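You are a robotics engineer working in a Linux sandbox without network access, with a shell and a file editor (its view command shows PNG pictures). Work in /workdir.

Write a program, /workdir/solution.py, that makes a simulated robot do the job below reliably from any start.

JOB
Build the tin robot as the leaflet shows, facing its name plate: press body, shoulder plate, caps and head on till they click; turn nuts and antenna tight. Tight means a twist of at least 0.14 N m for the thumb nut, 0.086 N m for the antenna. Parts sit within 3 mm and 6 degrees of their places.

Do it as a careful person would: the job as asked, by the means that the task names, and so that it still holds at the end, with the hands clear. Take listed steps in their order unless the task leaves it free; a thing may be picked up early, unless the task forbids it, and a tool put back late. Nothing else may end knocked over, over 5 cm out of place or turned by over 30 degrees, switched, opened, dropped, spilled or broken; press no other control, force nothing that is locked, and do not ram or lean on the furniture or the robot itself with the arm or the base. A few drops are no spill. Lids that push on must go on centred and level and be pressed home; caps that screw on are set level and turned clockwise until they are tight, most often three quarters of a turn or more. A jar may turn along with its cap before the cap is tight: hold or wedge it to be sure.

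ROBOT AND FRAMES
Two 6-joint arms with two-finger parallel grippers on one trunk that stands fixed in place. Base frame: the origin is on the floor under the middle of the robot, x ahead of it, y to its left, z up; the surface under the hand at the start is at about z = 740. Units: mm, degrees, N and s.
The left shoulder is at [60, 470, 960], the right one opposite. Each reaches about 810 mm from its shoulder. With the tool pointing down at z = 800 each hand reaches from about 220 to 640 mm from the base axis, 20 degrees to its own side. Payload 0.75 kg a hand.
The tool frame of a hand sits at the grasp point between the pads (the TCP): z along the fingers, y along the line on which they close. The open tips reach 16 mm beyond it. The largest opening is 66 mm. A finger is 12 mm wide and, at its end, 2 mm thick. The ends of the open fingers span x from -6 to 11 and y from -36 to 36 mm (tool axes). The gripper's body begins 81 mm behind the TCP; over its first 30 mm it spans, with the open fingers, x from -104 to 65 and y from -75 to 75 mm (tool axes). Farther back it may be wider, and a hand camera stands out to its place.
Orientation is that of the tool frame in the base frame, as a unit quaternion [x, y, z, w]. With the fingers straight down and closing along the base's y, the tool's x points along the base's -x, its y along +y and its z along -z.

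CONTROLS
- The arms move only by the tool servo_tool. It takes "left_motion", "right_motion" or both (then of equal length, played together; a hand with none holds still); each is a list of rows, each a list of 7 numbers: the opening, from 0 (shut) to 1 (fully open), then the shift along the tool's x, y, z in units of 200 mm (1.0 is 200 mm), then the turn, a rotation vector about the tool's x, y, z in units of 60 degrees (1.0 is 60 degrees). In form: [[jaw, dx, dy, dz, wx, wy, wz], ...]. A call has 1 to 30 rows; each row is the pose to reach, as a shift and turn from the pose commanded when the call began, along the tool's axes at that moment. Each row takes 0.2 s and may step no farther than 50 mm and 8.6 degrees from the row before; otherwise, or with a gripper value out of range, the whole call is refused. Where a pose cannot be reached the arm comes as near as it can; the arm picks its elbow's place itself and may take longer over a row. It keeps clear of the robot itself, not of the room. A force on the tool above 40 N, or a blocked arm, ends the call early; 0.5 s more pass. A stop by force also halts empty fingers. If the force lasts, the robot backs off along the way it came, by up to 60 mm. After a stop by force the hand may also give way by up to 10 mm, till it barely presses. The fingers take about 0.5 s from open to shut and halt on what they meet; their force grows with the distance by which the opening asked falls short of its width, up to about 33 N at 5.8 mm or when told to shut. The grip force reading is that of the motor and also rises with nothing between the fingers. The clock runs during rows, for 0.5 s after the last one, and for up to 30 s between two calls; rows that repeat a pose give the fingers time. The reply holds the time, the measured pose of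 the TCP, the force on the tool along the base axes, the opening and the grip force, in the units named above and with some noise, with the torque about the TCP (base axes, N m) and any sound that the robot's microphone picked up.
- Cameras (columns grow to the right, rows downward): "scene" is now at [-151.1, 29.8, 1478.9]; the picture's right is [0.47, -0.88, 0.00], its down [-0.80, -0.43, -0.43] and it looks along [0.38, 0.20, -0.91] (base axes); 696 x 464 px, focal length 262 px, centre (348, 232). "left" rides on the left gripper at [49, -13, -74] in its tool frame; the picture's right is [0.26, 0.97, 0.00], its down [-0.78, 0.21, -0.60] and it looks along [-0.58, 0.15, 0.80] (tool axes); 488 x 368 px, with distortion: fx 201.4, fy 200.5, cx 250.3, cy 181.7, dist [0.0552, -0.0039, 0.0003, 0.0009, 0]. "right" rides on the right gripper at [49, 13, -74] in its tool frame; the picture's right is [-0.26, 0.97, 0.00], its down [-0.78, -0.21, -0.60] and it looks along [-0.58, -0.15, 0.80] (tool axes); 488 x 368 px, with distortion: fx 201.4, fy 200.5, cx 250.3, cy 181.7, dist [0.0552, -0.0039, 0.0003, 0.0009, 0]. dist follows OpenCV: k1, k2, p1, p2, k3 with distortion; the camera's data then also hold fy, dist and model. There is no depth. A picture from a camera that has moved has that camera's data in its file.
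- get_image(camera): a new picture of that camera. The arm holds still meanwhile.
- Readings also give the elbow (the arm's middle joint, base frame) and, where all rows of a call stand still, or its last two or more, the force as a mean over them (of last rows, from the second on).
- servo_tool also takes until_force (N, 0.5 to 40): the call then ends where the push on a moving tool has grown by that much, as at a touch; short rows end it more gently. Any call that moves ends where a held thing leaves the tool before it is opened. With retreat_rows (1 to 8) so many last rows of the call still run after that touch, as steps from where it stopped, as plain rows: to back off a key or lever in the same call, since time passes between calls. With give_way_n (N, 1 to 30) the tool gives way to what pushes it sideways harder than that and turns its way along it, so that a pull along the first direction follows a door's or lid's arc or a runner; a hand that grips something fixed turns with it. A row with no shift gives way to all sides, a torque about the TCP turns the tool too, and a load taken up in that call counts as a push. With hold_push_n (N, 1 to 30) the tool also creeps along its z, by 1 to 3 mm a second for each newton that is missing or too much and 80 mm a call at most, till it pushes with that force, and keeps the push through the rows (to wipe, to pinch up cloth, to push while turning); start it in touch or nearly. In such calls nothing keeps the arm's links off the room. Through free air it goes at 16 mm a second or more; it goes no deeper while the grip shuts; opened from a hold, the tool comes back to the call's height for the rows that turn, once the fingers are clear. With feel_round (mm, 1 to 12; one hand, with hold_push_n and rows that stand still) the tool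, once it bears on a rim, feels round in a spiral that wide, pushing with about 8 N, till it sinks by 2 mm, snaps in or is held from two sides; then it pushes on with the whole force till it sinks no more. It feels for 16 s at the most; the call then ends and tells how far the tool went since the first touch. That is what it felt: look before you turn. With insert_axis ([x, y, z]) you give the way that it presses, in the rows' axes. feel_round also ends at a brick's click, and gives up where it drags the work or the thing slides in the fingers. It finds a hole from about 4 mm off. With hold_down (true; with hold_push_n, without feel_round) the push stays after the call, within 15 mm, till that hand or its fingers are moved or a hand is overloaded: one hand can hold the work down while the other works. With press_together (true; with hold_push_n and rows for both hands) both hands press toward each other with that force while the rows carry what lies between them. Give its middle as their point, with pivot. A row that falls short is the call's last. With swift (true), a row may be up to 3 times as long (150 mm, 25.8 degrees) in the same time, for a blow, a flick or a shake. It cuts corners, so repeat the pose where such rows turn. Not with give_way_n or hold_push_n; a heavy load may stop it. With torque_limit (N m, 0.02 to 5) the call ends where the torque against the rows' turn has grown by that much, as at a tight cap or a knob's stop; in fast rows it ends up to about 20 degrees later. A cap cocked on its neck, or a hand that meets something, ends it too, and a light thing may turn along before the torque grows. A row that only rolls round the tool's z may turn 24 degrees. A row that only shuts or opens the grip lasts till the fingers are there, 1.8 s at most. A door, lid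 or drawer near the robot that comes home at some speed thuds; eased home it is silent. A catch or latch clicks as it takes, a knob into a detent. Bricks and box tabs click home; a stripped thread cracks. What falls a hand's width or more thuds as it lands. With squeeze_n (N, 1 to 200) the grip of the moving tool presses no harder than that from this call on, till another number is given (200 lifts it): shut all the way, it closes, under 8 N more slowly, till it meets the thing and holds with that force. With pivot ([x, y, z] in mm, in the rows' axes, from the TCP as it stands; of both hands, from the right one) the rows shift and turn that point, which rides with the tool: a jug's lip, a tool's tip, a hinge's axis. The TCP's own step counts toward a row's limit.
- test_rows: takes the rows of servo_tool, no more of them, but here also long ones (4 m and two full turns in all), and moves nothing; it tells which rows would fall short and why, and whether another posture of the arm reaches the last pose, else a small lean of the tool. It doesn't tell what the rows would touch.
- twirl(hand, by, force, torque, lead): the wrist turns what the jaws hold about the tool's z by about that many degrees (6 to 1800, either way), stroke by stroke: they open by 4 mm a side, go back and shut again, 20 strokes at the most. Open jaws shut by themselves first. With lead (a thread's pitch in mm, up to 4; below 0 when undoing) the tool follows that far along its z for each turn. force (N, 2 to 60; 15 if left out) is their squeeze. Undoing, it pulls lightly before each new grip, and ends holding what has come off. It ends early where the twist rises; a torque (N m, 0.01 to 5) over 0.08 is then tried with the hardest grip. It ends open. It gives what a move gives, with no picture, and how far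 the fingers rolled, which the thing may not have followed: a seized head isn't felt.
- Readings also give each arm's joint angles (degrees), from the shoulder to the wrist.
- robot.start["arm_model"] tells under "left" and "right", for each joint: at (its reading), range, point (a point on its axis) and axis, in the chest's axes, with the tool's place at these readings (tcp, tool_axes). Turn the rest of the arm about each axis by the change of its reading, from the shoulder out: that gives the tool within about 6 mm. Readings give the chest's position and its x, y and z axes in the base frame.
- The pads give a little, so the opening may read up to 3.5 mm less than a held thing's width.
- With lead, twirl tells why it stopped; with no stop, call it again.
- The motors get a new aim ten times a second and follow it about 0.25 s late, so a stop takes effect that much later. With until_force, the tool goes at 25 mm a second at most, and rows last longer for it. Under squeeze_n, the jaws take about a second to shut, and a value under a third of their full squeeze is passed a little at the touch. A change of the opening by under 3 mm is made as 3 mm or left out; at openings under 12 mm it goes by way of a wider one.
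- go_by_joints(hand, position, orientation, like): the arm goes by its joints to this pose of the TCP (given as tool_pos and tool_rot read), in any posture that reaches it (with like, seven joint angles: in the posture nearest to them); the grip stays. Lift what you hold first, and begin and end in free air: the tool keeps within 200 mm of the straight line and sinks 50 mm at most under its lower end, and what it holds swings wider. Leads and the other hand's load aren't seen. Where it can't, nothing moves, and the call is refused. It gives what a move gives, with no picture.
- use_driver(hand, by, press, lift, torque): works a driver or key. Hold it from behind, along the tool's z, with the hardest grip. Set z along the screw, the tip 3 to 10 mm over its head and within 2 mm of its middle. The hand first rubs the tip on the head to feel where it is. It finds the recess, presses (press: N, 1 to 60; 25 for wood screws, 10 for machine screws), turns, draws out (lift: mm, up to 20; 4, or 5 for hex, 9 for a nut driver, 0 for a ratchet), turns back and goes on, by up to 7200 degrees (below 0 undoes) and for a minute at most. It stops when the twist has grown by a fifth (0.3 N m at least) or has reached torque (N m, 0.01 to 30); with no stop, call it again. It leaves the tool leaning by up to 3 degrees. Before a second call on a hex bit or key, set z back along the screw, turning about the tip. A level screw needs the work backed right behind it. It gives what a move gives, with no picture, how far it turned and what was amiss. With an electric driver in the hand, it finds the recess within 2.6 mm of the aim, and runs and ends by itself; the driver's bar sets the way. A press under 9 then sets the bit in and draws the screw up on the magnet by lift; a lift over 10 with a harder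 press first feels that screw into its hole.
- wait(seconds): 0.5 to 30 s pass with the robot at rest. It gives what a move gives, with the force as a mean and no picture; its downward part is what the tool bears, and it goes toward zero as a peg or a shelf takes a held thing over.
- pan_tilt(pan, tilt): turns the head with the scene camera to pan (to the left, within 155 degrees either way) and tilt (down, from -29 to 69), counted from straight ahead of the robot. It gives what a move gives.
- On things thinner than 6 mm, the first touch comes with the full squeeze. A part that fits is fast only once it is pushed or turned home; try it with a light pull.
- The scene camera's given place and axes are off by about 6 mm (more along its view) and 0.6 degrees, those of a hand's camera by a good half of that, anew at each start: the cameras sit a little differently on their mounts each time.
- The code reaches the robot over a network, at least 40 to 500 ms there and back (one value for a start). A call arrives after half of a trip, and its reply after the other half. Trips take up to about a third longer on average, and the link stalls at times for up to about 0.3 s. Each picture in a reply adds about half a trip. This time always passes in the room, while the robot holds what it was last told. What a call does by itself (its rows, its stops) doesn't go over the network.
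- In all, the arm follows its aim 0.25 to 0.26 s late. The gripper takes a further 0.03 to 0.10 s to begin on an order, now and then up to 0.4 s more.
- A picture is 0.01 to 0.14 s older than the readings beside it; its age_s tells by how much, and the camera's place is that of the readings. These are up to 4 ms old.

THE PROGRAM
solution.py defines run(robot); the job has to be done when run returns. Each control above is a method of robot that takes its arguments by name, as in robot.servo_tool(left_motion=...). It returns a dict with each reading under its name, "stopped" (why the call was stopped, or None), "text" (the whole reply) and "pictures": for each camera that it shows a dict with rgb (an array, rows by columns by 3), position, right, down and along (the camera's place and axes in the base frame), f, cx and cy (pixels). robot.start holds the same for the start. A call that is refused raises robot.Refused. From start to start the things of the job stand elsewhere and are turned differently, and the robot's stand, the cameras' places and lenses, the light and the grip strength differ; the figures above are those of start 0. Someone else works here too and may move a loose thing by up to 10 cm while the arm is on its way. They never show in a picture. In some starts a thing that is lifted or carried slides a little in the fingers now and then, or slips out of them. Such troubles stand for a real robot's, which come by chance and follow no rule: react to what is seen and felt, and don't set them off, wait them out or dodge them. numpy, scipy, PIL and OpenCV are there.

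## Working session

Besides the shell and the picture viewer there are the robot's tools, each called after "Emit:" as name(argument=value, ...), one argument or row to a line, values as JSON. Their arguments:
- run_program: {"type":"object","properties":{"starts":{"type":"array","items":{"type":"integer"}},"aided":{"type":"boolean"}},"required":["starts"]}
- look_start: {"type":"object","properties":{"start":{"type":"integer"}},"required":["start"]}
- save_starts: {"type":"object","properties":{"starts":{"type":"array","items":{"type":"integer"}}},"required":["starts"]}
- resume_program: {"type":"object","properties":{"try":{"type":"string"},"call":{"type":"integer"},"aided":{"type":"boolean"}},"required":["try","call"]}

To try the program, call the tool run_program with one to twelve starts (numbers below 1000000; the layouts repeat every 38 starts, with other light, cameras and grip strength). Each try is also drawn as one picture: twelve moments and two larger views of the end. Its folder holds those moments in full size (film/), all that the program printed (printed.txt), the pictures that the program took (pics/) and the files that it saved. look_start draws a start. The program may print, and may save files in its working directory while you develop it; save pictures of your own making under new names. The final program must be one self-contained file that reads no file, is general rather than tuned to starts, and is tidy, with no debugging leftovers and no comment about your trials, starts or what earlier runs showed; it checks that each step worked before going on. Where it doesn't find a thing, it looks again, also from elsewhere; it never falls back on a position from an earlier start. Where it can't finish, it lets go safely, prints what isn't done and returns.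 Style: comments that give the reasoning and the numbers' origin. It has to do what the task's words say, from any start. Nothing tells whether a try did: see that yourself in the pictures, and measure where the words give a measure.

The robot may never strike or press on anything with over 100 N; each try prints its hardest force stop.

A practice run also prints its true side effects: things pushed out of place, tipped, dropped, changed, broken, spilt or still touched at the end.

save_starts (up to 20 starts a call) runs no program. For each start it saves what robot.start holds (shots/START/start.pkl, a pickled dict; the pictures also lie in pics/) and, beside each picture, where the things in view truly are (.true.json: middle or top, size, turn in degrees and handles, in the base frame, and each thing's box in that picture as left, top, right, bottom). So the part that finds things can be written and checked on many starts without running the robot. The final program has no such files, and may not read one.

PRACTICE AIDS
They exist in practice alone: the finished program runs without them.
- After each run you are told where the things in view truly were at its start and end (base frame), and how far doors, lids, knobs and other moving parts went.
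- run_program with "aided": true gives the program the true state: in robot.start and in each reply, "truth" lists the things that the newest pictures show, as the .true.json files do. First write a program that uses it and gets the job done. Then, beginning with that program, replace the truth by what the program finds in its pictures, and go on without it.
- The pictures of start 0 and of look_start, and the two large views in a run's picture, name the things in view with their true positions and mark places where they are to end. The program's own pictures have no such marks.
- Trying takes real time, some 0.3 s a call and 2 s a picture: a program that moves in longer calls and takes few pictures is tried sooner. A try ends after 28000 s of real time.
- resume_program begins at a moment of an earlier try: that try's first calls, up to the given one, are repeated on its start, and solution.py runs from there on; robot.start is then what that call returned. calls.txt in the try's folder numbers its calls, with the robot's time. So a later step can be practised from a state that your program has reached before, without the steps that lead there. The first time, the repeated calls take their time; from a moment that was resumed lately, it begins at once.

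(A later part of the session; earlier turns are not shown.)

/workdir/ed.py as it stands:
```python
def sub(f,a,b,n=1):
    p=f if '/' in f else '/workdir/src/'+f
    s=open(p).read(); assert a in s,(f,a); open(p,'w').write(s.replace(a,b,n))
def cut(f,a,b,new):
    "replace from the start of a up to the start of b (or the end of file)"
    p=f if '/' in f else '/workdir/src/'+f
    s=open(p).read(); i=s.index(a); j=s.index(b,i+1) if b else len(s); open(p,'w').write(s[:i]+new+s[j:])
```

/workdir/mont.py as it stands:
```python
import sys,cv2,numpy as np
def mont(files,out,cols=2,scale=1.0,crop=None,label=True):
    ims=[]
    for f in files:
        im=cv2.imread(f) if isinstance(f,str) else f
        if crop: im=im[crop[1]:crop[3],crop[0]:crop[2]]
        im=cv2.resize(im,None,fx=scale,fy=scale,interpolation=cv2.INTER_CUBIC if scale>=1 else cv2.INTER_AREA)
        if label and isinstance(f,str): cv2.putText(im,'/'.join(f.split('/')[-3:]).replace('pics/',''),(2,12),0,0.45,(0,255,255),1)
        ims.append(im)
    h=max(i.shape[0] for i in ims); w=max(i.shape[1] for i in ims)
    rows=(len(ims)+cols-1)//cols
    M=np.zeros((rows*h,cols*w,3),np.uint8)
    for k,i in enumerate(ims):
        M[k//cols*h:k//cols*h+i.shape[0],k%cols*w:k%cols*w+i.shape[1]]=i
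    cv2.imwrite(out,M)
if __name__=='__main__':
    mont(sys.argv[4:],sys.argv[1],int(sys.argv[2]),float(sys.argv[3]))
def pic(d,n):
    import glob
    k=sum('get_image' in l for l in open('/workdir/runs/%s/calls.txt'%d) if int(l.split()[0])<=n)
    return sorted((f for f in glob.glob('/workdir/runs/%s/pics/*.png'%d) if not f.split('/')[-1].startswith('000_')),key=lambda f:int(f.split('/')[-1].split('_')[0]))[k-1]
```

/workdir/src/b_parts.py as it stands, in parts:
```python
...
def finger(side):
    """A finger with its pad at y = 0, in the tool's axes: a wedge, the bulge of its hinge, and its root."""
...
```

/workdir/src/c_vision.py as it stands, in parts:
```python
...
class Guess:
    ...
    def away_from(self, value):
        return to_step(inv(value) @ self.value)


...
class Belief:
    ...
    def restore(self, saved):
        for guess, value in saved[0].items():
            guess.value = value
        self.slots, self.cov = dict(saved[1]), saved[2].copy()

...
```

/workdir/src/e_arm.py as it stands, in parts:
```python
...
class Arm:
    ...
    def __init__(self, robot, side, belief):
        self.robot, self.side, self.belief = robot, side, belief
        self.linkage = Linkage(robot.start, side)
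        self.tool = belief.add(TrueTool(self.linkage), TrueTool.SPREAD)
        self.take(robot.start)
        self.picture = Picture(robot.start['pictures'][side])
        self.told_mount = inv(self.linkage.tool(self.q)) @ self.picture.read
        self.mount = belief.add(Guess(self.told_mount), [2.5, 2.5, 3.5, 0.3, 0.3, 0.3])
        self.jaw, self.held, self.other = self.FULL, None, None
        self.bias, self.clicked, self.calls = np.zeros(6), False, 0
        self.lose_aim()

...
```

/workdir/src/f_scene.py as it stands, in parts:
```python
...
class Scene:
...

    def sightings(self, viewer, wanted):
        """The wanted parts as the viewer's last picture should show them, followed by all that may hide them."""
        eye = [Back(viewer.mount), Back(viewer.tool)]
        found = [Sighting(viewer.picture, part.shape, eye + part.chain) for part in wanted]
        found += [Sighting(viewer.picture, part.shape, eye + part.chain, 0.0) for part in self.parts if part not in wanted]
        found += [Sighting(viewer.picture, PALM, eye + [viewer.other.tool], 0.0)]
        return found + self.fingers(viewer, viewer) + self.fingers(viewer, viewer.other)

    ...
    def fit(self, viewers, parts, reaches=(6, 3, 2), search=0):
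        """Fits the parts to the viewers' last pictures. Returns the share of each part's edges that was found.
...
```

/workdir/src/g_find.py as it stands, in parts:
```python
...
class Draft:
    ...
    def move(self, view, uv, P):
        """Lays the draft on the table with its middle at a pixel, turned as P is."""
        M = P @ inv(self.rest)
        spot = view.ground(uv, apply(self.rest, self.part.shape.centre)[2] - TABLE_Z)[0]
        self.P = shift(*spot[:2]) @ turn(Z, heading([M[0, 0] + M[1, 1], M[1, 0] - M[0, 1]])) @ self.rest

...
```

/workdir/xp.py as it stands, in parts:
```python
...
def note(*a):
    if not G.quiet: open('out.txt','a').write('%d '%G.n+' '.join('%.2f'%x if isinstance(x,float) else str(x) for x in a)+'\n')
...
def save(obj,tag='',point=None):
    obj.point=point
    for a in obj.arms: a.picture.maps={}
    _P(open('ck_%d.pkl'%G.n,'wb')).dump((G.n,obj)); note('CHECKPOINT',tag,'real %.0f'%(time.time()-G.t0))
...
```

```bash
cd /workdir && cat src/i_build.py
```

```text
# ---------------------------------------------------------------------------
# Building: the left hand puts each part on while the right hand's camera watches from the side.
# ---------------------------------------------------------------------------

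class Step:
    """One part's place in its host's frame. It goes in along `way`; `gates` are the distances
    from its place at which a hole has to meet a pin."""

    def __init__(self, kind, host, seat, gates, finish=None, stop=0.0, torque=0.0, way=-Z):
        self.kind, self.host, self.seat, self.gates = kind, host, shift(*seat), gates
        self.finish, self.stop, self.way, self.torque = finish, stop, way, torque
        # A wide part that is blocked at one end swings in the fingers, and so lets the hand sink some way too.
        self.deep = 3.3 if kind in ('body', 'shoulder') else 2.3
        self.part, self.spin, self.begun, self.done = None, 0, False, False


# The leaflet's order. The places follow from the parts' sizes: each rests on the one before.
STEPS = (
    [('foot', 'stand', (s * 22, -5.6, 15.5), (84.5, 73, 8.5)) for s in BOTH]
    + [('leg', 'stand', (s * 22, 6, 31.5), (68.5, 57)) for s in BOTH]
    + [('hip', 'stand', (0, 6, 77.5), (22.5, 11))]
    + [('nut', 'stand', (s * 22, 6, 88.5), (11.5,), 'screw', 6.2, 0.14) for s in BOTH]
    + [('body', 'hip', (0, 0, 5), (6.5,), 'press', 1),
       ('motor', 'body', (0, 3.8, 29), (43, 16.4)),
       ('key', 'body', (58, 3.8, 47.3), (36.7, 14.7), None, 0, 0, -X),
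       ('panel', 'body', (0, -21.6, 30), (42, 35), None, 19),
       ('shoulder', 'body', (0, 0, 65.8), (6.2,), 'press')]
    + [('arm', 'shoulder', (s * 52, 0, 11.8), (23.6, 15.8)) for s in BOTH]
    + [('cap', 'shoulder', (s * 52, 0, 27.6), (7.8,), 'press') for s in BOTH]
    + [('ring', 'shoulder', (0, 0, 11.8), (21, 9.3)),
       ('head', 'shoulder', (0, 0, 22.8), (10,), 'press'),
       ('crown', 'head', (0, 0, 37.6), (17.6,)),
       ('antenna', 'head', (0, 0, 47.8), (7.4,), 'screw', 4, 0.086)])
# Where the fingertips can push on a part that has to click, and their opening there.
PUSHES = {'body': ((0, 2.6, 29), 0), 'shoulder': ((0, 0, 11.8), 30), 'cap': ((0, 0, 15.8), 0), 'head': ((0, 0, 37), 18)}


class Swollen:
    """A shape with 10 mm to spare round it."""

    def __init__(self, shape):
        self.shape = shape

    def gaps(self, points, radii):
        return self.shape.gaps(points, radii + 10)


class Builder(Handler):
    HOVER = 7.0     # A part is lined up this far before its first gate.
    SWEEP = 93.0    # Half the stand's diagonal, with 12 mm to spare.

    def __init__(self, robot):
        super().__init__(robot)
        self.steps = [Step(*step) for step in STEPS]

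    def built(self, kind):
        return next(part for part in self.kit if part.kind == kind and part.built)

    def corridor(self, start, end):
        """The room that the stand sweeps, turning as it may."""
        sweep = Shape(rod(2 * self.SWEEP, 0, 100, BLACK))
        return [(shift(*point, TABLE_Z), sweep) for point in np.linspace(start, end, 2 + int(np.linalg.norm(end - start) / 40))]

    def within(self, part, shapes):
        balls = moved(part.T, part.shape.balls)
        return any(shape.gaps(apply(inv(T), balls[:, :3]), balls[:, 3]).min() < 0 for T, shape in shapes)

    def rack_gap(self, *corners):
        """How near the stand comes to the rack on ways through these points; sliding swings its corners by a third as far."""
        stand, rack = self.built('stand'), self.first('rack')
        corners = np.broadcast_arrays(stand.T[:2, 3], *corners)
        way = np.concatenate([np.linspace(a, b, 12) for a, b in zip(corners, corners[1:])])
        if not rack.guess:
            return np.full(way.shape[1], 99.0)
        slid = np.linalg.norm(np.diff(way, axis=0, prepend=way[:1]), axis=2).cumsum(0)
        edge = apply(rack.T, list(product(np.linspace(-75, 75, 9), (-22, 22), [0])))[:, :2]
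        seen = np.abs((edge - way[:, :, None]) @ stand.T[:2, :2])
        square = np.linalg.norm(np.maximum(seen - stand.shape.high[:2], 0), axis=3).min(2)
        return np.maximum(square - slid / 3, np.linalg.norm(seen, axis=3).min(2) - self.SWEEP)[1:].min(0)

    def choose_site(self):
        """Where to build, and where to slide the stand next; the rack has to stay, so the way may lead round it.

        Twirling needs an upright hand, which reaches 560 mm at the antenna's height."""
        here = self.built('stand').T[:2, 3]
        grid = np.stack(np.meshgrid(np.arange(280, 600, 10.0), np.arange(-50, 350, 10.0)), -1).reshape(-1, 2)
        grid = np.r_[[here], grid[self.beyond_table(grid) < -90]]
        left, right = (np.linalg.norm(grid - arm.linkage.shoulder[:2], axis=1) for arm in self.arms)
        length = np.linalg.norm(grid - here, axis=1)
        costs = (0.02 * np.maximum(left - 460, 0) + 0.02 * np.maximum(right - 780, 0) + 0.003 * length + (length > 0)
                 + 100 * ((left > 515) | (left < 340) | (right > 860)) + 2 * (self.rack_gap(grid) < 5) * (length > 0))
        # The key goes in from 115 mm to the side, where the hand must still be able to lean either way.
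        key = np.linalg.norm(grid + 115 * self.built('stand').T[:2, 0] - self.left.linkage.shoulder[:2], axis=1)
        costs += 0.04 * np.maximum(key - 515, 0)
        # The right hand passes its parts over at the table's front edge, midway between the arms: that has to stay free.
        front = -self.table[np.argmin(self.table[:, 0]), 2] / self.table[:, 0].min()
        costs += 0.06 * np.maximum(220 - np.linalg.norm(grid - [max(front + 60, 300), 0], axis=1), 0)
        way = np.linspace(np.broadcast_to(here, grid.shape), grid, 12)
        for part in self.parts:
            if part.host is None and not part.built:
                gaps = cdist(way.reshape(-1, 2), apply(part.T, part.shape.balls[:, :3])[:, :2]).min(1).reshape(12, -1)
                if part.kind == 'rack':
                    costs += 2 * ramp(gaps[-1], 170, 100) + 30 * ramp(gaps[-1], 110, 80) * (length > 0)
                else:
                    costs += 0.3 * ramp(gaps[-1], 170, 100) + (gaps.min(0) < 100) * (length > 0)
        hemmed = np.zeros(len(grid))
        for T, shape in self.fixtures:
            P = apply(inv(T), np.c_[grid, np.full(len(grid), TABLE_Z + 10)])
            hemmed += 0.2 * (30 - shape.gaps(P, np.full(len(P), 150.0)))
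        site = grid[np.argmin(costs + hemmed)]
        if self.rack_gap([site])[0] > 5:
            return site, site
        costs = (0.003 * (length + np.linalg.norm(grid - site, axis=1)) + 0.1 * np.maximum(15 - self.rack_gap(grid, site), 0)
                 + 0.02 * np.maximum(left - 620, 0) + 0.1 * hemmed + 100 * (length < 40))
        return site, grid[np.argmin(costs)]

    def drag_stand(self, site):
        """The stand outweighs the hand's payload, so it is slid by the foot of its leading rod."""
        arm, stand = self.left, self.built('stand')
        way = np.r_[site - stand.T[:2, 3], 0]
        ahead = max(GRIPS['stand'], key=lambda grip: stand.T[:3, :3] @ grip.centre @ way)

        def aslant(grasp):
            return abs(np.cross(stand.T[:3, :3] @ grasp.across, unit(way))[2])

        others = self.obstacles([stand])
        holds = list(islice(self.holds(arm, stand, stand.T, others, [
            g for g in grasps('stand') if g.grip is ahead and abs(g.tilt) >= 20]), 120))
        holds.sort(key=lambda hold: hold[0] - 0.8 * min(abs(hold[1].tilt), 30) + 60 * aslant(hold[1]))
        for share, (_, grasp) in product((1, 0.7, 0.4), holds):
            # A pull along the pads makes the rod creep out of them within some 110 mm; a pull across them doesn't.
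            pull = way * min(share, 80 / (aslant(grasp) * np.linalg.norm(way) + 1))
            if all(self.room(arm, stand, shift(*(pull * t)) @ stand.T, grasp, others) for t in (1, 0.5)):
                note('drag', pull, grasp.spin, grasp.tilt, aslant(grasp))
                if self.close_on(arm, stand, grasp):
                    start = arm.T
                    arm.glide(shift(*pull) @ start, step=10)
                    self.lay(stand, shift(*((arm.T - start)[:3, 3] * [1, 1, 0])) @ stand.T, 8, 15)
                    arm.grip(grasp.gape)
                    arm.glide(arm.T @ shift(0, 0, -self.BACK), raised(arm.T @ shift(0, 0, -self.BACK), 45))
                    self.travel(arm, self.viewpoint(arm, stand.centre, (0, 25, -25), (0, 12, 25)), Arm.FULL)
                    self.sight(arm, stand, 24)
                return
        raise Trouble('the left hand can not get at the stand')

    def survey_stand(self):
        """Views of the stand from several sides place it, and teach both arms their true poses near it."""
        stand = self.built('stand')
        for arm in self.arms:
            facing = heading(stand.centre - arm.linkage.shoulder)
            views = [(0, 10, 260), (-70, 0, 210), (70, 0, 210), (0, 0, 170)] if arm is self.left else [(0, 35, 260), (-45, 45, 230), (45, 45, 230)]
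            for yaw, pitch, distance in views:
                q = arm.posture(self.aimed(arm, stand.centre, downward(stand.centre, facing + yaw, pitch), distance))
                if q is not None and self.gaps(arm, arm.balls(q), self.obstacles(), ()).min() > 15:
                    self.travel(arm, q, Arm.FULL)
                    self.sight(arm, stand, 24)
            self.park(arm)

    def prepare_site(self):
        stand = self.built('stand')
        for _ in range(9):
            site, stop = self.choose_site()
            note('site', site, stop, stand.T[:2, 3], heading(stand.T[:3, 0]))
            if np.linalg.norm(site - stand.T[:2, 3]) < 25:
                break
            corridor = self.corridor(stand.T[:2, 3], stop) + self.corridor(stop, site)
            for part in self.loose():
                if self.within(part, corridor):
                    self.fetch(part, self.upright_grasps(part), corridor)
            self.drag_stand(stop)
        self.survey_stand()
        self.clear_shadow()

    def clear_shadow(self):
        """Moves away the parts that no hand could get at once the robot has grown beside them."""
        stand, fixtures = self.built('stand'), self.fixtures
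        places, robot = {'stand': stand.T}, []
        for step in self.steps:
            places[step.kind] = places[step.host] @ step.seat
            for part in self.loose():
                if part.kind == step.kind:
                    finals, others = self.upright_grasps(part), self.loose()
                    try:
                        self.fixtures = fixtures + robot
                        shadowed = self.next_move(part, finals, (), others) is None
                    finally:
                        self.fixtures = fixtures
                    if shadowed:
                        note('shadowed', part.kind, part.centre)
                        self.fetch(part, finals, [(stand.T, Shape(rod(300, 0, 250, BLACK)))])
            robot.append((places[step.kind], Swollen(SHAPES[step.kind])))

    def goal(self, step, distance=0.0, spin=0.0):
        """The pose that the step's part is to have, this far before its place."""
        return self.built(step.host).T @ shift(*(-step.way * distance)) @ step.seat @ turn(Z, spin)

    def stroke(self, step, H, grip, spin, spare):
        """How good it is to put the part on with the tool at H in its frame; None if it can't be done.

        A plan keeps some degrees and millimetres to `spare`, since the part will sit a little otherwise in the hand."""
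        arm, way, stop = self.left, [], step.stop + grip.short
        for distance in (step.gates[0] + 20, step.gates[0], (step.gates[0] + stop) / 2, stop):
            way.append(arm.posture(self.goal(step, distance, spin) @ H, way[-1] if way else None, spare))
            if way[-1] is None:
                return None
        balls = np.concatenate([arm.balls(q, grip.width + 6) for q in way])
        gap = self.gaps(arm, balls, self.obstacles([step.part]), ()).min()
        if gap < spare - 4.5:
            return None
        # The other camera sees most when it looks between the fingers; a twirl needs the wrist's roll both ways.
        side = (self.goal(step, 0, spin) @ H)[:3, 0] @ unit((self.goal(step)[:3, 3] - self.right.linkage.shoulder) * [1, 1, 0])
        return 2 * min(gap, 8) + 8 * abs(side) - abs(way[0][5]) / (6 if step.finish == 'screw' else 20), way[0]

    def best_spin(self, step, H, grip, spare):
        options = [(self.stroke(step, H, grip, spin, spare), spin) for spin in range(0, 360, REPEAT.get(step.kind, 360))]
        return max(((found[0], spin) for found, spin in options if found), default=(0, None))[1]

    def final_grasps(self, step):
        @cache
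        def serves(grip, spin, tilt):
            return self.best_spin(step, Grasp(grip, spin, tilt).H, grip, 3.5) is not None

        steepest = 30 if step.kind in RACKED else 0
        return [g for g in grasps(step.kind) if g.grip.final and abs(g.tilt) <= steepest + 20 * g.grip.flat
                and serves(g.grip, g.spin % REPEAT.get(step.kind, 360), g.tilt)]

    def tool_at(self, step, distance, offset=np.zeros(6)):
        """The tool's pose that holds the part this far before its place, off by a small step in the host's axes."""
        goal = self.goal(step, distance)
        return goal @ from_step(offset) @ turn(Z, step.spin) @ inv(step.part.T) @ self.left.T

    def whereabouts(self, step):
        """How far the part is before its place, and its step from the line that it should go along."""
        error = to_step(inv(self.goal(step)) @ step.part.T @ turn(Z, -step.spin))
        distance = -error[:3] @ step.way
        error[:3] += distance * step.way
        return distance, error

    def push(self, step):
        return -self.left.force @ self.goal(step)[:3, :3] @ step.way

    def neighbours(self, step):
        """What is measured along with the step's part: its host first."""
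        host = self.built(step.host)
        return [host] + [part for part in self.parts if part.built and part is not host and part is not step.part
                         and np.linalg.norm(part.centre - self.goal(step)[:3, 3]) < part.shape.radius + 45]

    def line_up(self, step, viewers, distance):
        """Holds the part still, this far before its place, and measures it and the host with both cameras."""
        arm = self.left
        for _ in range(3):
            self.gauge(viewers, step.part, self.neighbours(step))
            if not self.robot_seen:
                raise Trouble('the stand is not where it was')
            now, error = self.whereabouts(step)
            note('  lined up', now, error, np.sqrt(np.diag(self.belief.doubt([Back(link) for link in self.built(step.host).chain[::-1]] + step.part.chain))))
            if np.linalg.norm(error[:3]) < 2.5 and np.linalg.norm(error[3:]) < 2 and abs(now - distance) < 4:
                return
            arm.land(self.tool_at(step, distance + 8), self.tool_at(step, distance), 2)
< truncated lines 262-304 >
...rt sees it edge on, so the other camera is shown its face."""
        arm, spot = self.left, self.built('stand').T[:3, 3] + 215 * Z
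        facing = heading(spot - self.right.linkage.shoulder)
        postures = [arm.posture(downward(spot, facing + yaw)) for yaw in (-75, -105, 75, 105)]
        self.travel(arm, min((q for q in postures if q is not None), key=lambda q: abs(q[5])))
        if self.watch(self.right, part.centre, [part]):
            self.belief.loosen(part.guess, [1, 0, 2, 0, 3, 0])
            self.gauge([self.right], part, enough=0.8)

    def approach(self, step):
        """Brings the held part before its first gate, and the right camera beside it."""
        arm, part = self.left, step.part
        if part.kind in RACKED and not arm.grasp.grip.flat:
            self.present(part)
        H = inv(part.T) @ arm.T
        spin = self.best_spin(step, H, arm.grasp.grip, 0.5)
        if spin is None:
            raise Trouble('the %s can not go on as it is held' % part.kind)
        step.spin, gate = spin, step.gates[0]
        self.travel(arm, self.stroke(step, H, arm.grasp.grip, step.spin, 0.5)[1])
        self.gauge([arm], part, self.neighbours(step))
        arm.land(self.tool_at(step, gate + 16), self.tool_at(step, gate + self.HOVER), 2)
        postures = [arm.posture(self.tool_at(step, d), None, 0.5) for d in (gate / 2, step.stop, gate + 25)]
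        point = apply(self.goal(step, 0.7 * gate), part.shape.centre * [1, 1, 0])
        watched = self.watch(self.right, point, [part, self.built(step.host)], [q for q in postures if q is not None])
        return [arm] + [self.right] * watched

    def feed(self, step, viewers):
        for gate in step.gates:
            if self.whereabouts(step)[0] > gate + 8:
                self.slide(step, gate + 4)
            if not (step.kind == 'motor' and gate == step.gates[-1] and self.tuck_motor(step)):
                self.enter(step, gate, viewers)
        self.slide(step, step.stop + self.left.grasp.grip.short - 1.5)

    def corner_first(self, step, slope):
        """Returns a function for the tool's pose with the part tilted onto one of its front corners.

        That corner is the one which leaves the arm the most room; x counts toward its side."""
        def poses(side):
            corner = shift(side * step.part.shape.high[0], step.part.shape.low[1])
            return lambda distance, x, y, share: self.tool_at(step, distance, to_step(
                shift(side * x, y) @ corner @ turn(Y, side * share * slope[1]) @ turn(X, share * slope[0]) @ inv(corner)))

        return min(map(poses, BOTH), key=lambda at: at(step.gates[0], 0, 0, 1)[2, 2]
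                   + 9 * (self.left.posture(at(step.gates[0], 0, 0, 1.2)) is None))

    def tuck_motor(self, step):
        """The motor's pocket is square-edged and narrower than a landing's scatter. So a corner of the motor dips
        3 mm into it and slides to the pocket's corner, whose walls guide the rest. Returns whether it went in."""
        arm, gate, at = self.left, step.gates[-1], self.corner_first(step, (7, 5))
        for _ in range(3):
            arm.land(at(gate + 5, -3, 3, 1), at(gate - 3.5, -3, 3, 1), 2, free=False)
            note('  tuck', *self.whereabouts(step), arm.force)
            arm.glide(at(gate - 4, 3, -3, 1), at(gate - 5, 3, -3, 0), at(gate - 9, 1, -1, 0), step=1.5)
            note('  tuck', *self.whereabouts(step), arm.force)
            if self.whereabouts(step)[0] < gate - 3:
                return True
        return False

    def tuck_panel(self, step):
        """The panel's slot leaves it 0.5 mm each way, and a corner that catches would swing it in the fingers.

        So one corner goes in first, leaning on the front wall and then on the slot's end, which guide the rest."""
        arm, (wall, slot), at = self.left, step.gates, self.corner_first(step, (0, 12))
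        arm.land(at(wall + 8, -4, 1.5, 1), at(slot + 3.5, -4, 1.5, 1), 2, free=False)
        note('  tuck', *self.whereabouts(step), arm.force)
        arm.glide(at(slot + 3.5, -4, -1.8, 1), at(slot - 5, -4, -1.5, 1), step=1.5)
        note('  tuck', *self.whereabouts(step), arm.force)
        arm.glide(at(slot - 5, 1.5, -1.2, 0.75), at(slot - 5, 2.2, -1, 0), at(slot - 10, 1, -0.5, 0), at(step.stop, 0, 0, 0), step=1.5)
        note('  tuck', *self.whereabouts(step), arm.force)

    def put_on(self, step):
        """Brings the part onto its pins, and checks with both cameras that it has not just slid in the fingers."""
        arm, part = self.left, step.part
        viewers = self.approach(step)
        for _ in range(3):
            self.line_up(step, viewers, step.gates[0] + self.HOVER)
            self.lead = np.zeros(6)
            if part.kind == 'panel':
                self.tuck_panel(step)
            else:
                self.feed(step, viewers)
            self.belief.loosen(part.guess, [0.5, 0, 1.5, 0, 3, 0])
            self.gauge(viewers, part, self.neighbours(step))
            distance, error = self.whereabouts(step)
            note('  in place', distance, error)
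            if step.finish == 'press' and arm.clicked:
                return viewers
            enough = step.gates[-1] - 3 if step.finish == 'press' else step.stop + arm.grasp.grip.short + 2.5
            # Of a key that is in, only half of its round wing shows, which tells its angle poorly.
            if distance < enough and np.linalg.norm(error[:3]) < 3 and np.linalg.norm(error[3:]) < (20 if part.kind == 'key' else 6):
                return viewers
            self.draw_out(step)
        raise Trouble('the %s stops %.0f mm short of its place' % (part.kind, distance))

    def draw_out(self, step):
        way = self.goal(step)[:3, :3] @ step.way
        length = step.gates[0] + self.HOVER + 5 - self.whereabouts(step)[0]
        self.left.glide(shift(*(-way * length)) @ self.left.T, step=6)

    def seat(self, step, spread, distance=0.0):
        """From now on the step's part counts as a piece of the robot."""
        self.put(step.part, self.built(step.host), shift(*(-step.way * distance)) @ step.seat, spread)
        step.part.built, step.spin = True, 0

    def leave(self, step):
        """Lets go of the part in its place."""
        arm, grip = self.left, self.left.grasp.grip
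        self.seat(step, [0.7, 0.7, 1.5, 0.7, 0.7, 2.5], grip.short)
        self.let_go(arm, grip.width + (5 if grip.short else 10), max(step.gates[0] - 20, 0) + 35)

    def locate(self, step, viewers):
        """Measures the part where it sits, or else higher up on its pins. Returns False if it is seen at neither."""
        part, others = step.part, self.neighbours(step)
        self.belief.loosen(self.built('stand').guess, [0.5, 0.5, 0, 0, 0, 0.4])
        for viewer in viewers:
            viewer.shoot()
        start, before, results = self.belief.save(), self.whereabouts(step)[0], []
        for distance in [before, *np.arange(0, step.gates[0] + 4, 4)]:
            self.belief.restore(start)
            if results:
                self.belief.loosen(part.guess, [1, 1, 2, 2, 2, 4])
                part.guess.move([*step.way * (before - distance), 0, 0, 0])
            results.append((self.fit(viewers, [part] + others, (8, 4, 2))[part], self.belief.save()))
            if results[-1][0] > 0.6 or len(results) == 1 and part in self.hidden:
                self.belief.restore(results[-1][1])
                note('placed', step.kind, results[-1][0], *self.whereabouts(step))
                return True
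        found, best = max(results, key=lambda result: result[0] + 0.08 * (result is results[0]))
        self.belief.restore(best)
        note('placed', step.kind, found, *self.whereabouts(step))
        return found > FOUND

    def misfit(self, step):
        """How far the part is off its place, as a share of the 3 mm and 6 degrees that the job allows.

        The head's and the arms' play adds to that of the plate and the hip under them, so it counts for more."""
        distance, error = self.whereabouts(step)
        error[5] *= 1.4 if step.kind in SWINGING else REPEAT.get(step.kind) != ROUND
        return max(math.hypot(distance, *error[:3]) / 3, np.linalg.norm(error[3:]) / 6)

    def hover(self, step):
        """Brings the open hand over a part that sits on the robot. Returns False if there is no room to grip it."""
        arm, part = self.left, step.part
        steepest = 50 if step.kind in SWINGING else 20 * (step.kind in RACKED)
        options = [Grasp(g.grip, g.spin, g.tilt, room=10) for g in grasps(part.kind)
                   if abs(g.tilt) <= steepest and not g.skew and (g.grip.final or step.kind == 'arm')]
        for _, grasp in self.best_holds(arm, part, self.obstacles([part, part.host]), options):
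            self.park(self.right)
            self.travel(arm, arm.posture(part.T @ grasp.H @ shift(0, 0, -self.BACK), None, 0.5), Arm.FULL)
            arm.grasp = grasp
            return True
        return False

    def take_hold(self, step):
        T = step.part.T @ self.left.grasp.H
        self.left.land(T @ shift(0, 0, -30), T, 4, self.left.grasp.gape)

    def nudge(self, step, excess):
        """Grips the part and moves it to its place, and farther by a share `excess`, as the fingers and the pile give."""
        arm, part = self.left, step.part
        self.take_hold(step)
        arm.grip(0)
        distance, error = self.whereabouts(step)
        error[5] *= REPEAT.get(step.kind) != ROUND
        arm.glide(self.tool_at(step, -1.5, -error * [0, 0, 0, 0, 0, excess]), step=2)
        note('  nudged', step.kind, distance, error, arm.force)
        self.seat(step, [0.7, 0.7, 1.5, 1, 1, 3])
        self.let_go(arm, arm.grasp.gape, self.BACK)

    def verify(self, step, viewers):
        """Sees to it that a part that was let go sits in its place. Returns False if it isn't there at all."""
        if viewers and self.locate(step, viewers) and self.misfit(step) < 0.6:
            return True
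        if not self.hover(step):
            return self.locate(step, [self.left])
        for excess in (0.5, 1.2, 2, None):
            if not self.locate(step, [self.left]):
                return False
            if self.misfit(step) < 0.6 or excess is None:
                break
            self.nudge(step, excess)
        if self.misfit(step) > 1:
            print('The %s could not be set quite in its place.' % step.kind)
        return True

    def screw(self, step):
        """Runs the part down its thread in strokes of the wrist, then tightens it by the torque that is read."""
        arm, part, stand = self.left, step.part, self.built('stand')
        width, sense, slipped = arm.grasp.grip.width, arm.linkage.sign, False
        arm.grip(width + 14)
        self.park(self.right)
        for _ in range(18):
            if not arm.sure:
                arm.regain_aim()
            arm.roll(-165 - sense * arm.aim[5], 23.5)
            # A stroke may rock the stand along by some millimetres, so it is measured anew.
            self.belief.loosen(stand.guess, [2, 2, 0, 0, 0, 1.5])
            self.belief.loosen(part.guess, [0, 0, 1, 0, 0, 0])
            self.look([arm], self.neighbours(step) + [part], reaches=(8, 4, 2), search=16)
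            if not self.robot_seen:
                raise Trouble('the stand is not where it was')
            # With the fingertips where its bottom began, the pads hold the part all the way down its thread.
            # The wrist's axis is near the pads' edge, where a part that gets tight may be squeezed out;
            # so on the last two turns it is taken nearer their middle.
            axis, last = self.goal(step), self.whereabouts(step)[0] < 1.8
            ahead = unit(np.cross(arm.T[:3, 1], -axis[:3, 2]))
            T = pose(apply(axis, [0, 0, step.stop + 16.2]), np.c_[ahead, np.cross(ahead, axis[:3, 2]), -axis[:3, 2]])
            T = T @ shift(-2.5 if slipped else -1.3 * last)
            arm.land(raised(T, 6), T, 2, free=False)
            arm.lean = np.zeros(6)
            # This squeeze holds twice the torque that ends a stroke, and slips before it harms the thread.
            arm.play([arm.command(arm.posture(T, None, 0.5), arm.lean)] * 3, 0, squeeze_n=round(380 / width))
            # A stop comes 0.25 s late, so the last strokes are slower.
            by, rate = (270, 9) if last else (300, 16)
            stopped = slipped or arm.roll(by, rate, torque_limit=0.08)
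            note('  stroke', self.whereabouts(step)[0], arm.T[:3, 3] - T[:3, 3], arm.opening, arm.q[5], arm.twist, stopped)
            if stopped and self.tighten(step):
                self.let_go(arm, width + 14, 40)
                return
            slipped = arm.opening < width - 3.5
            arm.grip(width + 14)
        raise Trouble('the %s does not get tight' % step.kind)

    def tighten(self, step):
        """The wrist's own friction reads as up to 0.08 N m, and the reading scatters by 0.03 N m."""
        arm, twists = self.left, []
        least = arm.grasp.grip.width - 3.5
        if arm.opening > least:
            arm.grip(0, squeeze_n=200)
        while arm.opening > least:
            if len(twists) > 1 and np.mean(twists[-2:]) > step.torque + 0.12:
                return True
            if len(twists) == 9 or abs(arm.aim[5]) > 170:
                break
            arm.roll(3, 1.5)
            twists.append(arm.twist)
            note('  twist', arm.twist, arm.q[5], arm.aim[5], arm.opening)
        return False

    def press(self, step, T):
        """Pushes harder and harder with the tool at T, till there is a click or the hand slides past the part's place.

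        Push fits take up to 25 N; the push stays under the 40 N at which the robot stops by itself."""
        arm = self.left
        way = self.goal(step)[:3, :3] @ step.way
        rest = arm.command(arm.posture(T, None, 0.5), arm.lean)
        for force in range(14, 60, 7):
            if not arm.clicked and self.push(step) < 31 and (arm.T - T)[:3, 3] @ way < 2.5:
                arm.play([rest + arm.bend(way * force)] * 2)
                note('  press', force, *self.whereabouts(step), arm.force, (arm.T - T)[:3, 3])
        T = shift(*way * max((arm.T - T)[:3, 3] @ way, 0)) @ T
        arm.play([arm.command(arm.posture(T, None, 0.5), arm.lean)])

    def push_home(self, step):
        """A fit may be tighter than the pads' friction; the fingertips then push on the part from above."""
        arm, (point, jaw) = self.left, PUSHES[step.kind]
        if not self.hover(step):
            raise Trouble('the left hand can not get at the %s again' % step.kind)
        if self.locate(step, [arm]):
            T = self.goal(step) @ pose(point, arm.grasp.H) @ shift(-3.6, 0, -16.2)
            arm.grip(jaw)
            arm.land(raised(T, 50), T, 4, free=False)
            self.press(step, T)
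            arm.glide(raised(T, 60), step=12)
            if not arm.clicked:
                raise Trouble('the %s does not click' % step.kind)
```

```bash
cd /workdir && cat > t.py <<'E'
from ed import *
sub('f_scene.py','''        for arm in self.arms:
            self.belief.fit(self.fingers(arm, arm, 1.0), (14, 8, 4, 2))
''','''        for arm in self.arms:
            self.place_camera(arm)
''')
sub('f_scene.py','''    def sightings(self, viewer, wanted):''','''    def place_camera(self, arm):
        """The fingers show where the hand's camera truly sits. Their long edges are easily taken for
        one another, so the fit is begun from all over the mount's scatter, and the best one is kept."""
        start, fingers, fits = self.belief.save(), self.fingers(arm, arm, 1.0), []
        for offset in product((-4, 0, 4), (-4, 0, 4), (-9, -3, 3, 9)):
            for reaches in ((14, 8, 4), (8, 4, 2)):
                self.belief.restore(start)
                arm.mount.move([*offset, 0, 0, 0])
                self.belief.fit(fingers, reaches)
                offset = arm.mount.away_from(arm.told_mount)[:3]
            fits.append((sum(finger.support for finger in fingers), self.belief.save()))
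        self.belief.restore(max(fits, key=lambda fit: fit[0])[1])
        note('camera', arm.side, arm.mount.away_from(arm.told_mount), np.sort([fit[0] / 2 for fit in fits])[::-4])

    def sightings(self, viewer, wanted):''')
sub('e_arm.py','[2.5, 2.5, 3.5, 0.3, 0.3, 0.3]','[2.5, 2.5, 4, 0.3, 0.3, 0.3]')
E
python t.py; sed -n 260,306p src/i_build.py; grep -v ' blob ' runs/064_start68/out.txt | cut -c1-200 | sed -n '/^34[0-9] /,$p' | head -60
```

```text
                return
            arm.land(self.tool_at(step, distance + 8), self.tool_at(step, distance), 2)

    def peck(self, step, gate, offset):
        """Tries the gate straight on; returns how deep the part went, and where. A blocked part presses with some 9 N."""
        self.left.land(self.tool_at(step, gate + 5, offset), self.tool_at(step, gate - 4.2, offset), 1.6, free=False)
        distance, error = self.whereabouts(step)
        note('  peck depth %.1f push %.1f' % (gate - distance, self.push(step)), error, offset[:3])
        if 0.5 < gate - distance < step.deep:
            # It is on a chamfer or in a tight hole, and gets twice the push.
            self.left.glide(self.tool_at(step, gate - 8, offset), step=2)
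            note('  twice depth %.1f push %.1f' % (gate - self.whereabouts(step)[0], self.push(step)))
        return gate - self.whereabouts(step)[0], error[:3]

    def enter(self, step, gate, viewers):
        """Gets the hole onto its pin. A blocked peck makes the spots round it less likely; the next goes to the likeliest.

        The cameras are right to some 0.5 mm, seldom worse than 2 mm, and a landing scatters by 0.6 mm."""
        across = np.array([axis for axis in np.eye(3) if not axis @ step.way])
        spots = self.lead[:3] + np.array(list(product(np.linspace(-3, 3, 25), repeat=2))) @ across

        def near(points):
            return np.exp(-cdist(points, spots, 'sqeuclidean') / 2 / 0.6 ** 2)

        odds, drift = (1.5 + cdist([self.lead[:3]], spots, 'sqeuclidean')[0]) ** -2.5, np.zeros(3)
        for count in range(1, 25):
            self.lead[:3] = spots[np.argmax(near(spots) @ odds)]
            depth, spot = self.peck(step, gate, self.lead - np.r_[drift, 0, 0, 0])
            if depth > step.deep:
                return
            odds *= 1 - 0.7 * near([spot])[0]
            drift += 0.3 * np.clip(spot - self.lead[:3], -1.5, 1.5)
            if count % 6 == 0 or depth > 1.6:
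                # The pecks may have shifted the part in the fingers.
                self.left.glide(self.tool_at(step, gate + 4), step=4)
                self.gauge(viewers, step.part, self.neighbours(step))
        raise Trouble('the %s does not go in' % step.kind)

    def slide(self, step, distance):
        arm = self.left
        arm.glide(self.tool_at(step, distance, self.lead), step=4)
        note('  slid', distance, *self.whereabouts(step), self.push(step))

    def present(self, part):
        """The hand that holds a flat part sees it edge on, so the other camera is shown its face."""
        arm, spot = self.left, self.built('stand').T[:3, 3] + 215 * Z
        facing = heading(spot - self.right.linkage.shoulder)
341   stroke 6.20 [-0.3  -1.17 -0.86] 18.90 -134.86 0.05 False
344     fit l stand 0.81/78 foot 0.79/86 leg 0.35/10 leg 0.00/0 hip 0.56/172 nut 0.34/63 jump 2.2
347   >> servo_tool stopped in row 5 (left hand): the torque grew by the amount asked; the commanded pose is now the measured one
347   stroke 6.20 [-1.59 -1.55  0.87] 17.70 96.02 -0.17 True
349   twist 0.18 94.46 92.94 17.40
350   twist 0.21 91.37 89.94 17.40
351   twist 0.28 88.39 86.94 17.40
352   twist 0.26 85.24 83.94 17.40
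354 CHECKPOINT done nut real 868
354    truth [[-22.4, 5.7, 88.8, -0.0, -0.0, -95.0]]
355 move nut left [0.  0.  8.5] 75 0 0 [545.65 262.77 747.13] False
358     fit l nut 0.80/47 jump 0.3
359   grasp miss [-0.28 -0.54 -0.87  0.2   0.06  0.22] [0.9 0.3 1.9] [ 0.19  0.04  0.14  0.06 -0.05 -0.02]
362     fit l nut 0.74/45 jump 0.8
362   in hand [-0.07  0.1  -0.3  -0.26 -1.53 -0.01] 18.60
362 CHECKPOINT held nut real 877
364     fit l nut 0.51/45 stand 0.83/76 foot 0.48/23 leg 0.00/0 leg 0.09/2 hip 0.66/163 nut 0.41/10 jump 2.1
364     fit l nut 0.50/45 stand 0.82/78 foot 0.48/23 leg 0.00/0 leg 0.09/2 hip 0.65/164 nut 0.43/10 jump 2.6
364     fit l nut 0.28/47 stand 0.84/71 foot 0.49/23 leg 0.00/0 leg 0.09/2 hip 0.62/168 nut 0.42/12 jump 2.5
364     fit l nut 0.49/44 stand 0.82/77 foot 0.48/23 leg 0.00/0 leg 0.09/2 hip 0.66/164 nut 0.42/10 jump 2.6
364     fit l nut 0.25/43 stand 0.84/71 foot 0.48/23 leg 0.00/0 leg 0.09/2 hip 0.62/173 nut 0.40/12 jump 2.4
364     fit l nut 0.52/45 stand 0.83/76 foot 0.48/23 leg 0.00/0 leg 0.09/2 hip 0.66/163 nut 0.41/10 jump 2.6
364     fit l nut 0.36/45 stand 0.82/78 foot 0.48/23 leg 0.00/0 leg 0.09/2 hip 0.65/164 nut 0.42/10 jump 2.8
364     fit l nut 0.14/43 stand 0.83/76 foot 0.48/23 leg 0.00/0 leg 0.09/2 hip 0.65/166 nut 0.40/12 jump 2.8
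364     fit l nut 0.41/44 stand 0.82/79 foot 0.48/23 leg 0.00/0 leg 0.09/2 hip 0.66/163 nut 0.42/10 jump 2.5
364     fit l nut 0.26/42 stand 0.84/72 foot 0.48/23 leg 0.00/0 leg 0.09/2 hip 0.63/174 nut 0.40/12 jump 2.3
364     fit l nut 0.51/46 stand 0.83/76 foot 0.48/23 leg 0.00/0 leg 0.09/2 hip 0.66/163 nut 0.42/10 jump 3.1
364     fit l nut 0.49/44 stand 0.82/78 foot 0.48/23 leg 0.00/0 leg 0.09/2 hip 0.65/164 nut 0.42/10 jump 2.6
364     fit l nut 0.23/45 stand 0.84/71 foot 0.49/23 leg 0.00/0 leg 0.09/2 hip 0.62/167 nut 0.43/12 jump 3.0
364     fit l nut 0.50/45 stand 0.82/78 foot 0.48/23 leg 0.00/0 leg 0.09/2 hip 0.65/164 nut 0.42/10 jump 2.7
364     fit l nut 0.40/43 stand 0.83/76 foot 0.48/23 leg 0.00/0 leg 0.09/2 hip 0.65/166 nut 0.42/10 jump 3.1
364     fit l nut 0.51/46 stand 0.83/76 foot 0.48/23 leg 0.00/0 leg 0.09/2 hip 0.65/164 nut 0.42/10 jump 3.0
364   in hand [-0.08  0.08 -0.36 -0.36 -1.72 -0.01] 18.60
368     fit lr nut 0.47/57 stand 0.80/193 foot 0.73/72 leg 0.67/18 leg 0.69/31 hip 0.71/285 nut 0.58/39 jump 1.6
368     fit lr nut 0.46/55 stand 0.80/194 foot 0.73/72 leg 0.67/18 leg 0.69/31 hip 0.70/285 nut 0.55/40 jump 2.4
368     fit lr nut 0.20/56 stand 0.80/193 foot 0.73/70 leg 0.68/18 leg 0.69/32 hip 0.70/286 nut 0.60/37 jump 3.1
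368     fit lr nut 0.47/58 stand 0.80/193 foot 0.73/72 leg 0.67/18 leg 0.69/31 hip 0.71/285 nut 0.62/35 jump 2.6
368     fit lr nut 0.25/62 stand 0.81/188 foot 0.73/70 leg 0.68/18 leg 0.69/32 hip 0.70/282 nut 0.62/35 jump 1.9
368     fit lr nut 0.46/58 stand 0.80/192 foot 0.73/71 leg 0.67/18 leg 0.69/32 hip 0.70/285 nut 0.64/35 jump 2.1
368     fit lr nut 0.47/58 stand 0.80/194 foot 0.73/72 leg 0.68/18 leg 0.69/31 hip 0.71/285 nut 0.55/40 jump 3.1
368     fit lr nut 0.20/50 stand 0.80/193 foot 0.73/70 leg 0.68/18 leg 0.69/32 hip 0.70/286 nut 0.57/40 jump 2.3
368     fit lr nut 0.30/55 stand 0.80/194 foot 0.73/71 leg 0.67/18 leg 0.69/31 hip 0.70/290 nut 0.55/40 jump 2.1
368     fit lr nut 0.24/57 stand 0.80/188 foot 0.73/71 leg 0.67/18 leg 0.69/32 hip 0.70/282 nut 0.63/35 jump 1.6
368     fit lr nut 0.27/50 stand 0.79/197 foot 0.73/70 leg 0.67/18 leg 0.69/32 hip 0.69/290 nut 0.63/35 jump 2.3
368     fit lr nut 0.43/53 stand 0.80/194 foot 0.73/72 leg 0.67/18 leg 0.69/31 hip 0.71/286 nut 0.59/38 jump 2.3
368     fit lr nut 0.22/53 stand 0.80/192 foot 0.73/71 leg 0.68/18 leg 0.69/32 hip 0.70/286 nut 0.61/36 jump 2.5
368     fit lr nut 0.45/55 stand 0.80/193 foot 0.73/72 leg 0.67/18 leg 0.69/31 hip 0.70/285 nut 0.55/40 jump 2.6
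368     fit lr nut 0.26/55 stand 0.80/190 foot 0.73/71 leg 0.67/18 leg 0.69/31 hip 0.70/286 nut 0.64/35 jump 2.5
368     fit lr nut 0.40/56 stand 0.81/193 foot 0.73/71 leg 0.67/18 leg 0.69/32 hip 0.70/285 nut 0.64/35 jump 2.1
368   in hand [-0.46  0.15  0.12 -0.25 -1.76 -0.  ] 18.60
368   lined up 18.14 [ 1.33  0.62  0.   -0.14 -0.08 -0.01] [0.39 0.3  0.53 1.14 1.14 1.12]
369   peck depth 5.1 push 4.0 [ 0.5   0.65  0.   -0.1  -0.02 -0.1 ] [0. 0. 0.]
370   slid 4.70 6.41 [ 0.41  0.71  0.   -0.1  -0.01 -0.1 ] 8.80
372     fit lr nut 0.40/57 stand 0.81/191 foot 0.73/87 leg 0.65/17 leg 0.66/32 hip 0.68/280 nut 0.64/35 jump 1.5
372     fit lr nut 0.40/56 stand 0.81/190 foot 0.73/87 leg 0.65/17 leg 0.67/32 hip 0.69/278 nut 0.64/35 jump 2.1
372     fit lr nut 0.21/57 stand 0.82/189 foot 0.73/87 leg 0.65/17 leg 0.66/32 hip 0.68/270 nut 0.64/37 jump 1.5
372     fit lr nut 0.40/55 stand 0.81/191 foot 0.73/87 leg 0.65/17 leg 0.67/32 hip 0.68/279 nut 0.64/35 jump 2.0
372     fit lr nut 0.31/36 stand 0.80/197 foot 0.73/88 leg 0.68/16 leg 0.66/32 hip 0.68/276 nut 0.64/37 jump 1.3
372     fit lr nut 0.39/53 stand 0.81/191 foot 0.73/87 leg 0.65/17 leg 0.66/32 hip 0.69/280 nut 0.64/35 jump 1.6
372     fit lr nut 0.13/51 stand 0.81/190 foot 0.73/87 leg 0.65/17 leg 0.66/32 hip 0.68/280 nut 0.65/37 jump 2.1
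```

```bash
cd /workdir && grep -v ' blob \| fit ' runs/064_start68/out.txt | cut -c1-200 | sed -n '/^37[0-9] /,$p' | head -20;  grep -v ' blob \| fit ' runs/064_start68/out.txt | cut -c1-200 | grep 'stroke\|TROUBLE\|done'|head -20; grep -A9 '^#37[2-9] ' runs/064_start68/log.txt | grep '#\|left_tool_pos\|left_contact\|left_open\|stopped' | cut -c1-150; cat > t.py <<'E'
from mont import *
d='064_start68'
mont(['runs/%s/ov_0372l.jpg'%d,'runs/%s/ov_0372r.jpg'%d,'runs/%s/ov_0344l.jpg'%d,cv2.resize(cv2.imread(pic(d,371)),None,fx=2,fy=2)],'v/a.png',2,0.8)
E
python t.py
```

```text
370   slid 4.70 6.41 [ 0.41  0.71  0.   -0.1  -0.01 -0.1 ] 8.80
372   in hand [-0.45  0.15  0.09 -0.24 -1.76 -0.  ] 17.70
372 CHECKPOINT TROUBLE the nut is not seen in the fingers real 922
376   >> servo_tool stops so far: 1, the hardest at 61 N | stopped in row 9 (left hand): the force on the tool passed its limit at 61 N (the readings are from after the stop); the commanded pose is no
376 CHECKPOINT TROUBLE the left arm was stopped: stopped in row 9 (left hand): the force on the tool passed its limit at 61 N (the readings are from after the stop); the commanded pose is now the meas
377   >> servo_tool stops so far: 1, the hardest at 61 N
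378   >> go_by_joints stops so far: 1, the hardest at 61 N
379   >> servo_tool stops so far: 2, the hardest at 61 N | stopped in row 2 (left hand): the force on the tool passed its limit at 56 N (the readings are from after the stop); the commanded pose is no
379 CHECKPOINT TROUBLE the left arm was stopped: stopped in row 2 (left hand): the force on the tool passed its limit at 56 N (the readings are from after the stop); the commanded pose is now the meas
380   >> servo_tool stops so far: 2, the hardest at 61 N
381   >> go_by_joints stops so far: 2, the hardest at 61 N
382   >> servo_tool stops so far: 3, the hardest at 61 N | stopped in row 2 (left hand): the force on the tool passed its limit at 49 N (the readings are from after the stop); the commanded pose is no
382 CHECKPOINT TROUBLE the left arm was stopped: stopped in row 2 (left hand): the force on the tool passed its limit at 49 N (the readings are from after the stop); the commanded pose is now the meas
383   >> servo_tool stops so far: 3, the hardest at 61 N
384   >> go_by_joints stops so far: 3, the hardest at 61 N
385   >> servo_tool stops so far: 4, the hardest at 61 N | stopped in row 2 (left hand): the force on the tool passed its limit at 50 N (the readings are from after the stop); the commanded pose is no
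385 CHECKPOINT TROUBLE the left arm was stopped: stopped in row 2 (left hand): the force on the tool passed its limit at 50 N (the readings are from after the stop); the commanded pose is now the meas
386   >> servo_tool stops so far: 4, the hardest at 61 N
387   >> go_by_joints stops so far: 4, the hardest at 61 N
388   >> servo_tool stops so far: 5, the hardest at 61 N | stopped in row 2 (left hand): the force on the tool passed its limit at 48 N (the readings are from after the stop); the commanded pose is no
107 CHECKPOINT TROUBLE the stand is not where it was real 204
179 CHECKPOINT done foot real 342
206 CHECKPOINT done foot real 400
230 CHECKPOINT done leg real 458
255 CHECKPOINT done leg real 520
280 CHECKPOINT done hip real 571
305   stroke 6.20 [-0.17 -1.19  0.52] 18.90 -134.73 0.06 False
311   stroke 6.20 [ 0.81 -0.84  0.56] 17.70 -134.59 0.07 False
317   stroke 6.20 [ 0.5  -0.62 -0.65] 18.30 -135.03 0.08 False
323   stroke 6.20 [-0.05 -0.76 -0.01] 18.90 -134.84 0.09 False
329   stroke 6.20 [-0.18 -0.87 -0.1 ] 17.70 -134.81 0.10 False
335   stroke 6.20 [ 0.43 -0.87 -1.25] 17.70 -135.43 0.07 False
341   stroke 6.20 [-0.3  -1.17 -0.86] 18.90 -134.86 0.05 False
347   stroke 6.20 [-1.59 -1.55  0.87] 17.70 96.02 -0.17 True
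354 CHECKPOINT done nut real 868
372 CHECKPOINT TROUBLE the nut is not seen in the fingers real 922
376 CHECKPOINT TROUBLE the left arm was stopped: stopped in row 9 (left hand): the force on the tool passed its limit at 61 N (the readings are from after the stop); the commanded pose is now the meas
379 CHECKPOINT TROUBLE the left arm was stopped: stopped in row 2 (left hand): the force on the tool passed its limit at 56 N (the readings are from after the stop); the commanded pose is now the meas
382 CHECKPOINT TROUBLE the left arm was stopped: stopped in row 2 (left hand): the force on the tool passed its limit at 49 N (the readings are from after the stop); the commanded pose is now the meas
385 CHECKPOINT TROUBLE the left arm was stopped: stopped in row 2 (left hand): the force on the tool passed its limit at 50 N (the readings are from after the stop); the commanded pose is now the meas
#372 get_image {'camera': 'right'} real 1.1
#373 servo_tool {'left_motion': 3} real 16.3
left_tool_pos: [339.9, 240.0, 863.6]
left_contact_force: [1.8, -1.8, -17.7]
left_opening: 17.4
#374 servo_tool {'right_motion': 1} real 1.9
left_tool_pos: [340.0, 239.9, 863.9]
left_contact_force: [2.4, -1.4, -17.2]
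left_opening: 17.4
#375 servo_tool {'right_motion': 24} real 12.8
left_tool_pos: [341.0, 239.1, 865.7]
left_contact_force: [2.2, -1.0, -16.8]
left_opening: 17.4
#376 servo_tool {'left_motion': 9} real 7.8
left_tool_pos: [285.7, 146.1, 844.9]
left_contact_force: [5.2, -7.3, 0.0]
left_opening: 17.7
#377 servo_tool {'right_motion': 1} real 2.9
left_tool_pos: [285.6, 146.2, 844.9]
left_contact_force: [5.6, -8.0, -1.7]
left_opening: 17.4
#378 go_by_joints {'hand': 'left', 'position': [290.528055369464, 141.92634751922577, 855.2844633892485], 'like': [53.77273471741342, 19.2160126236971
left_tool_pos: [285.6, 146.1, 845.0]
left_contact_force: [0.2, -0.7, -1.7]
left_opening: 17.4
#379 servo_tool {'left_motion': 2} real 3.6
left_tool_pos: [288.4, 139.7, 844.8]
left_contact_force: [-2.2, 0.6, 1.2]
left_opening: 17.4
```

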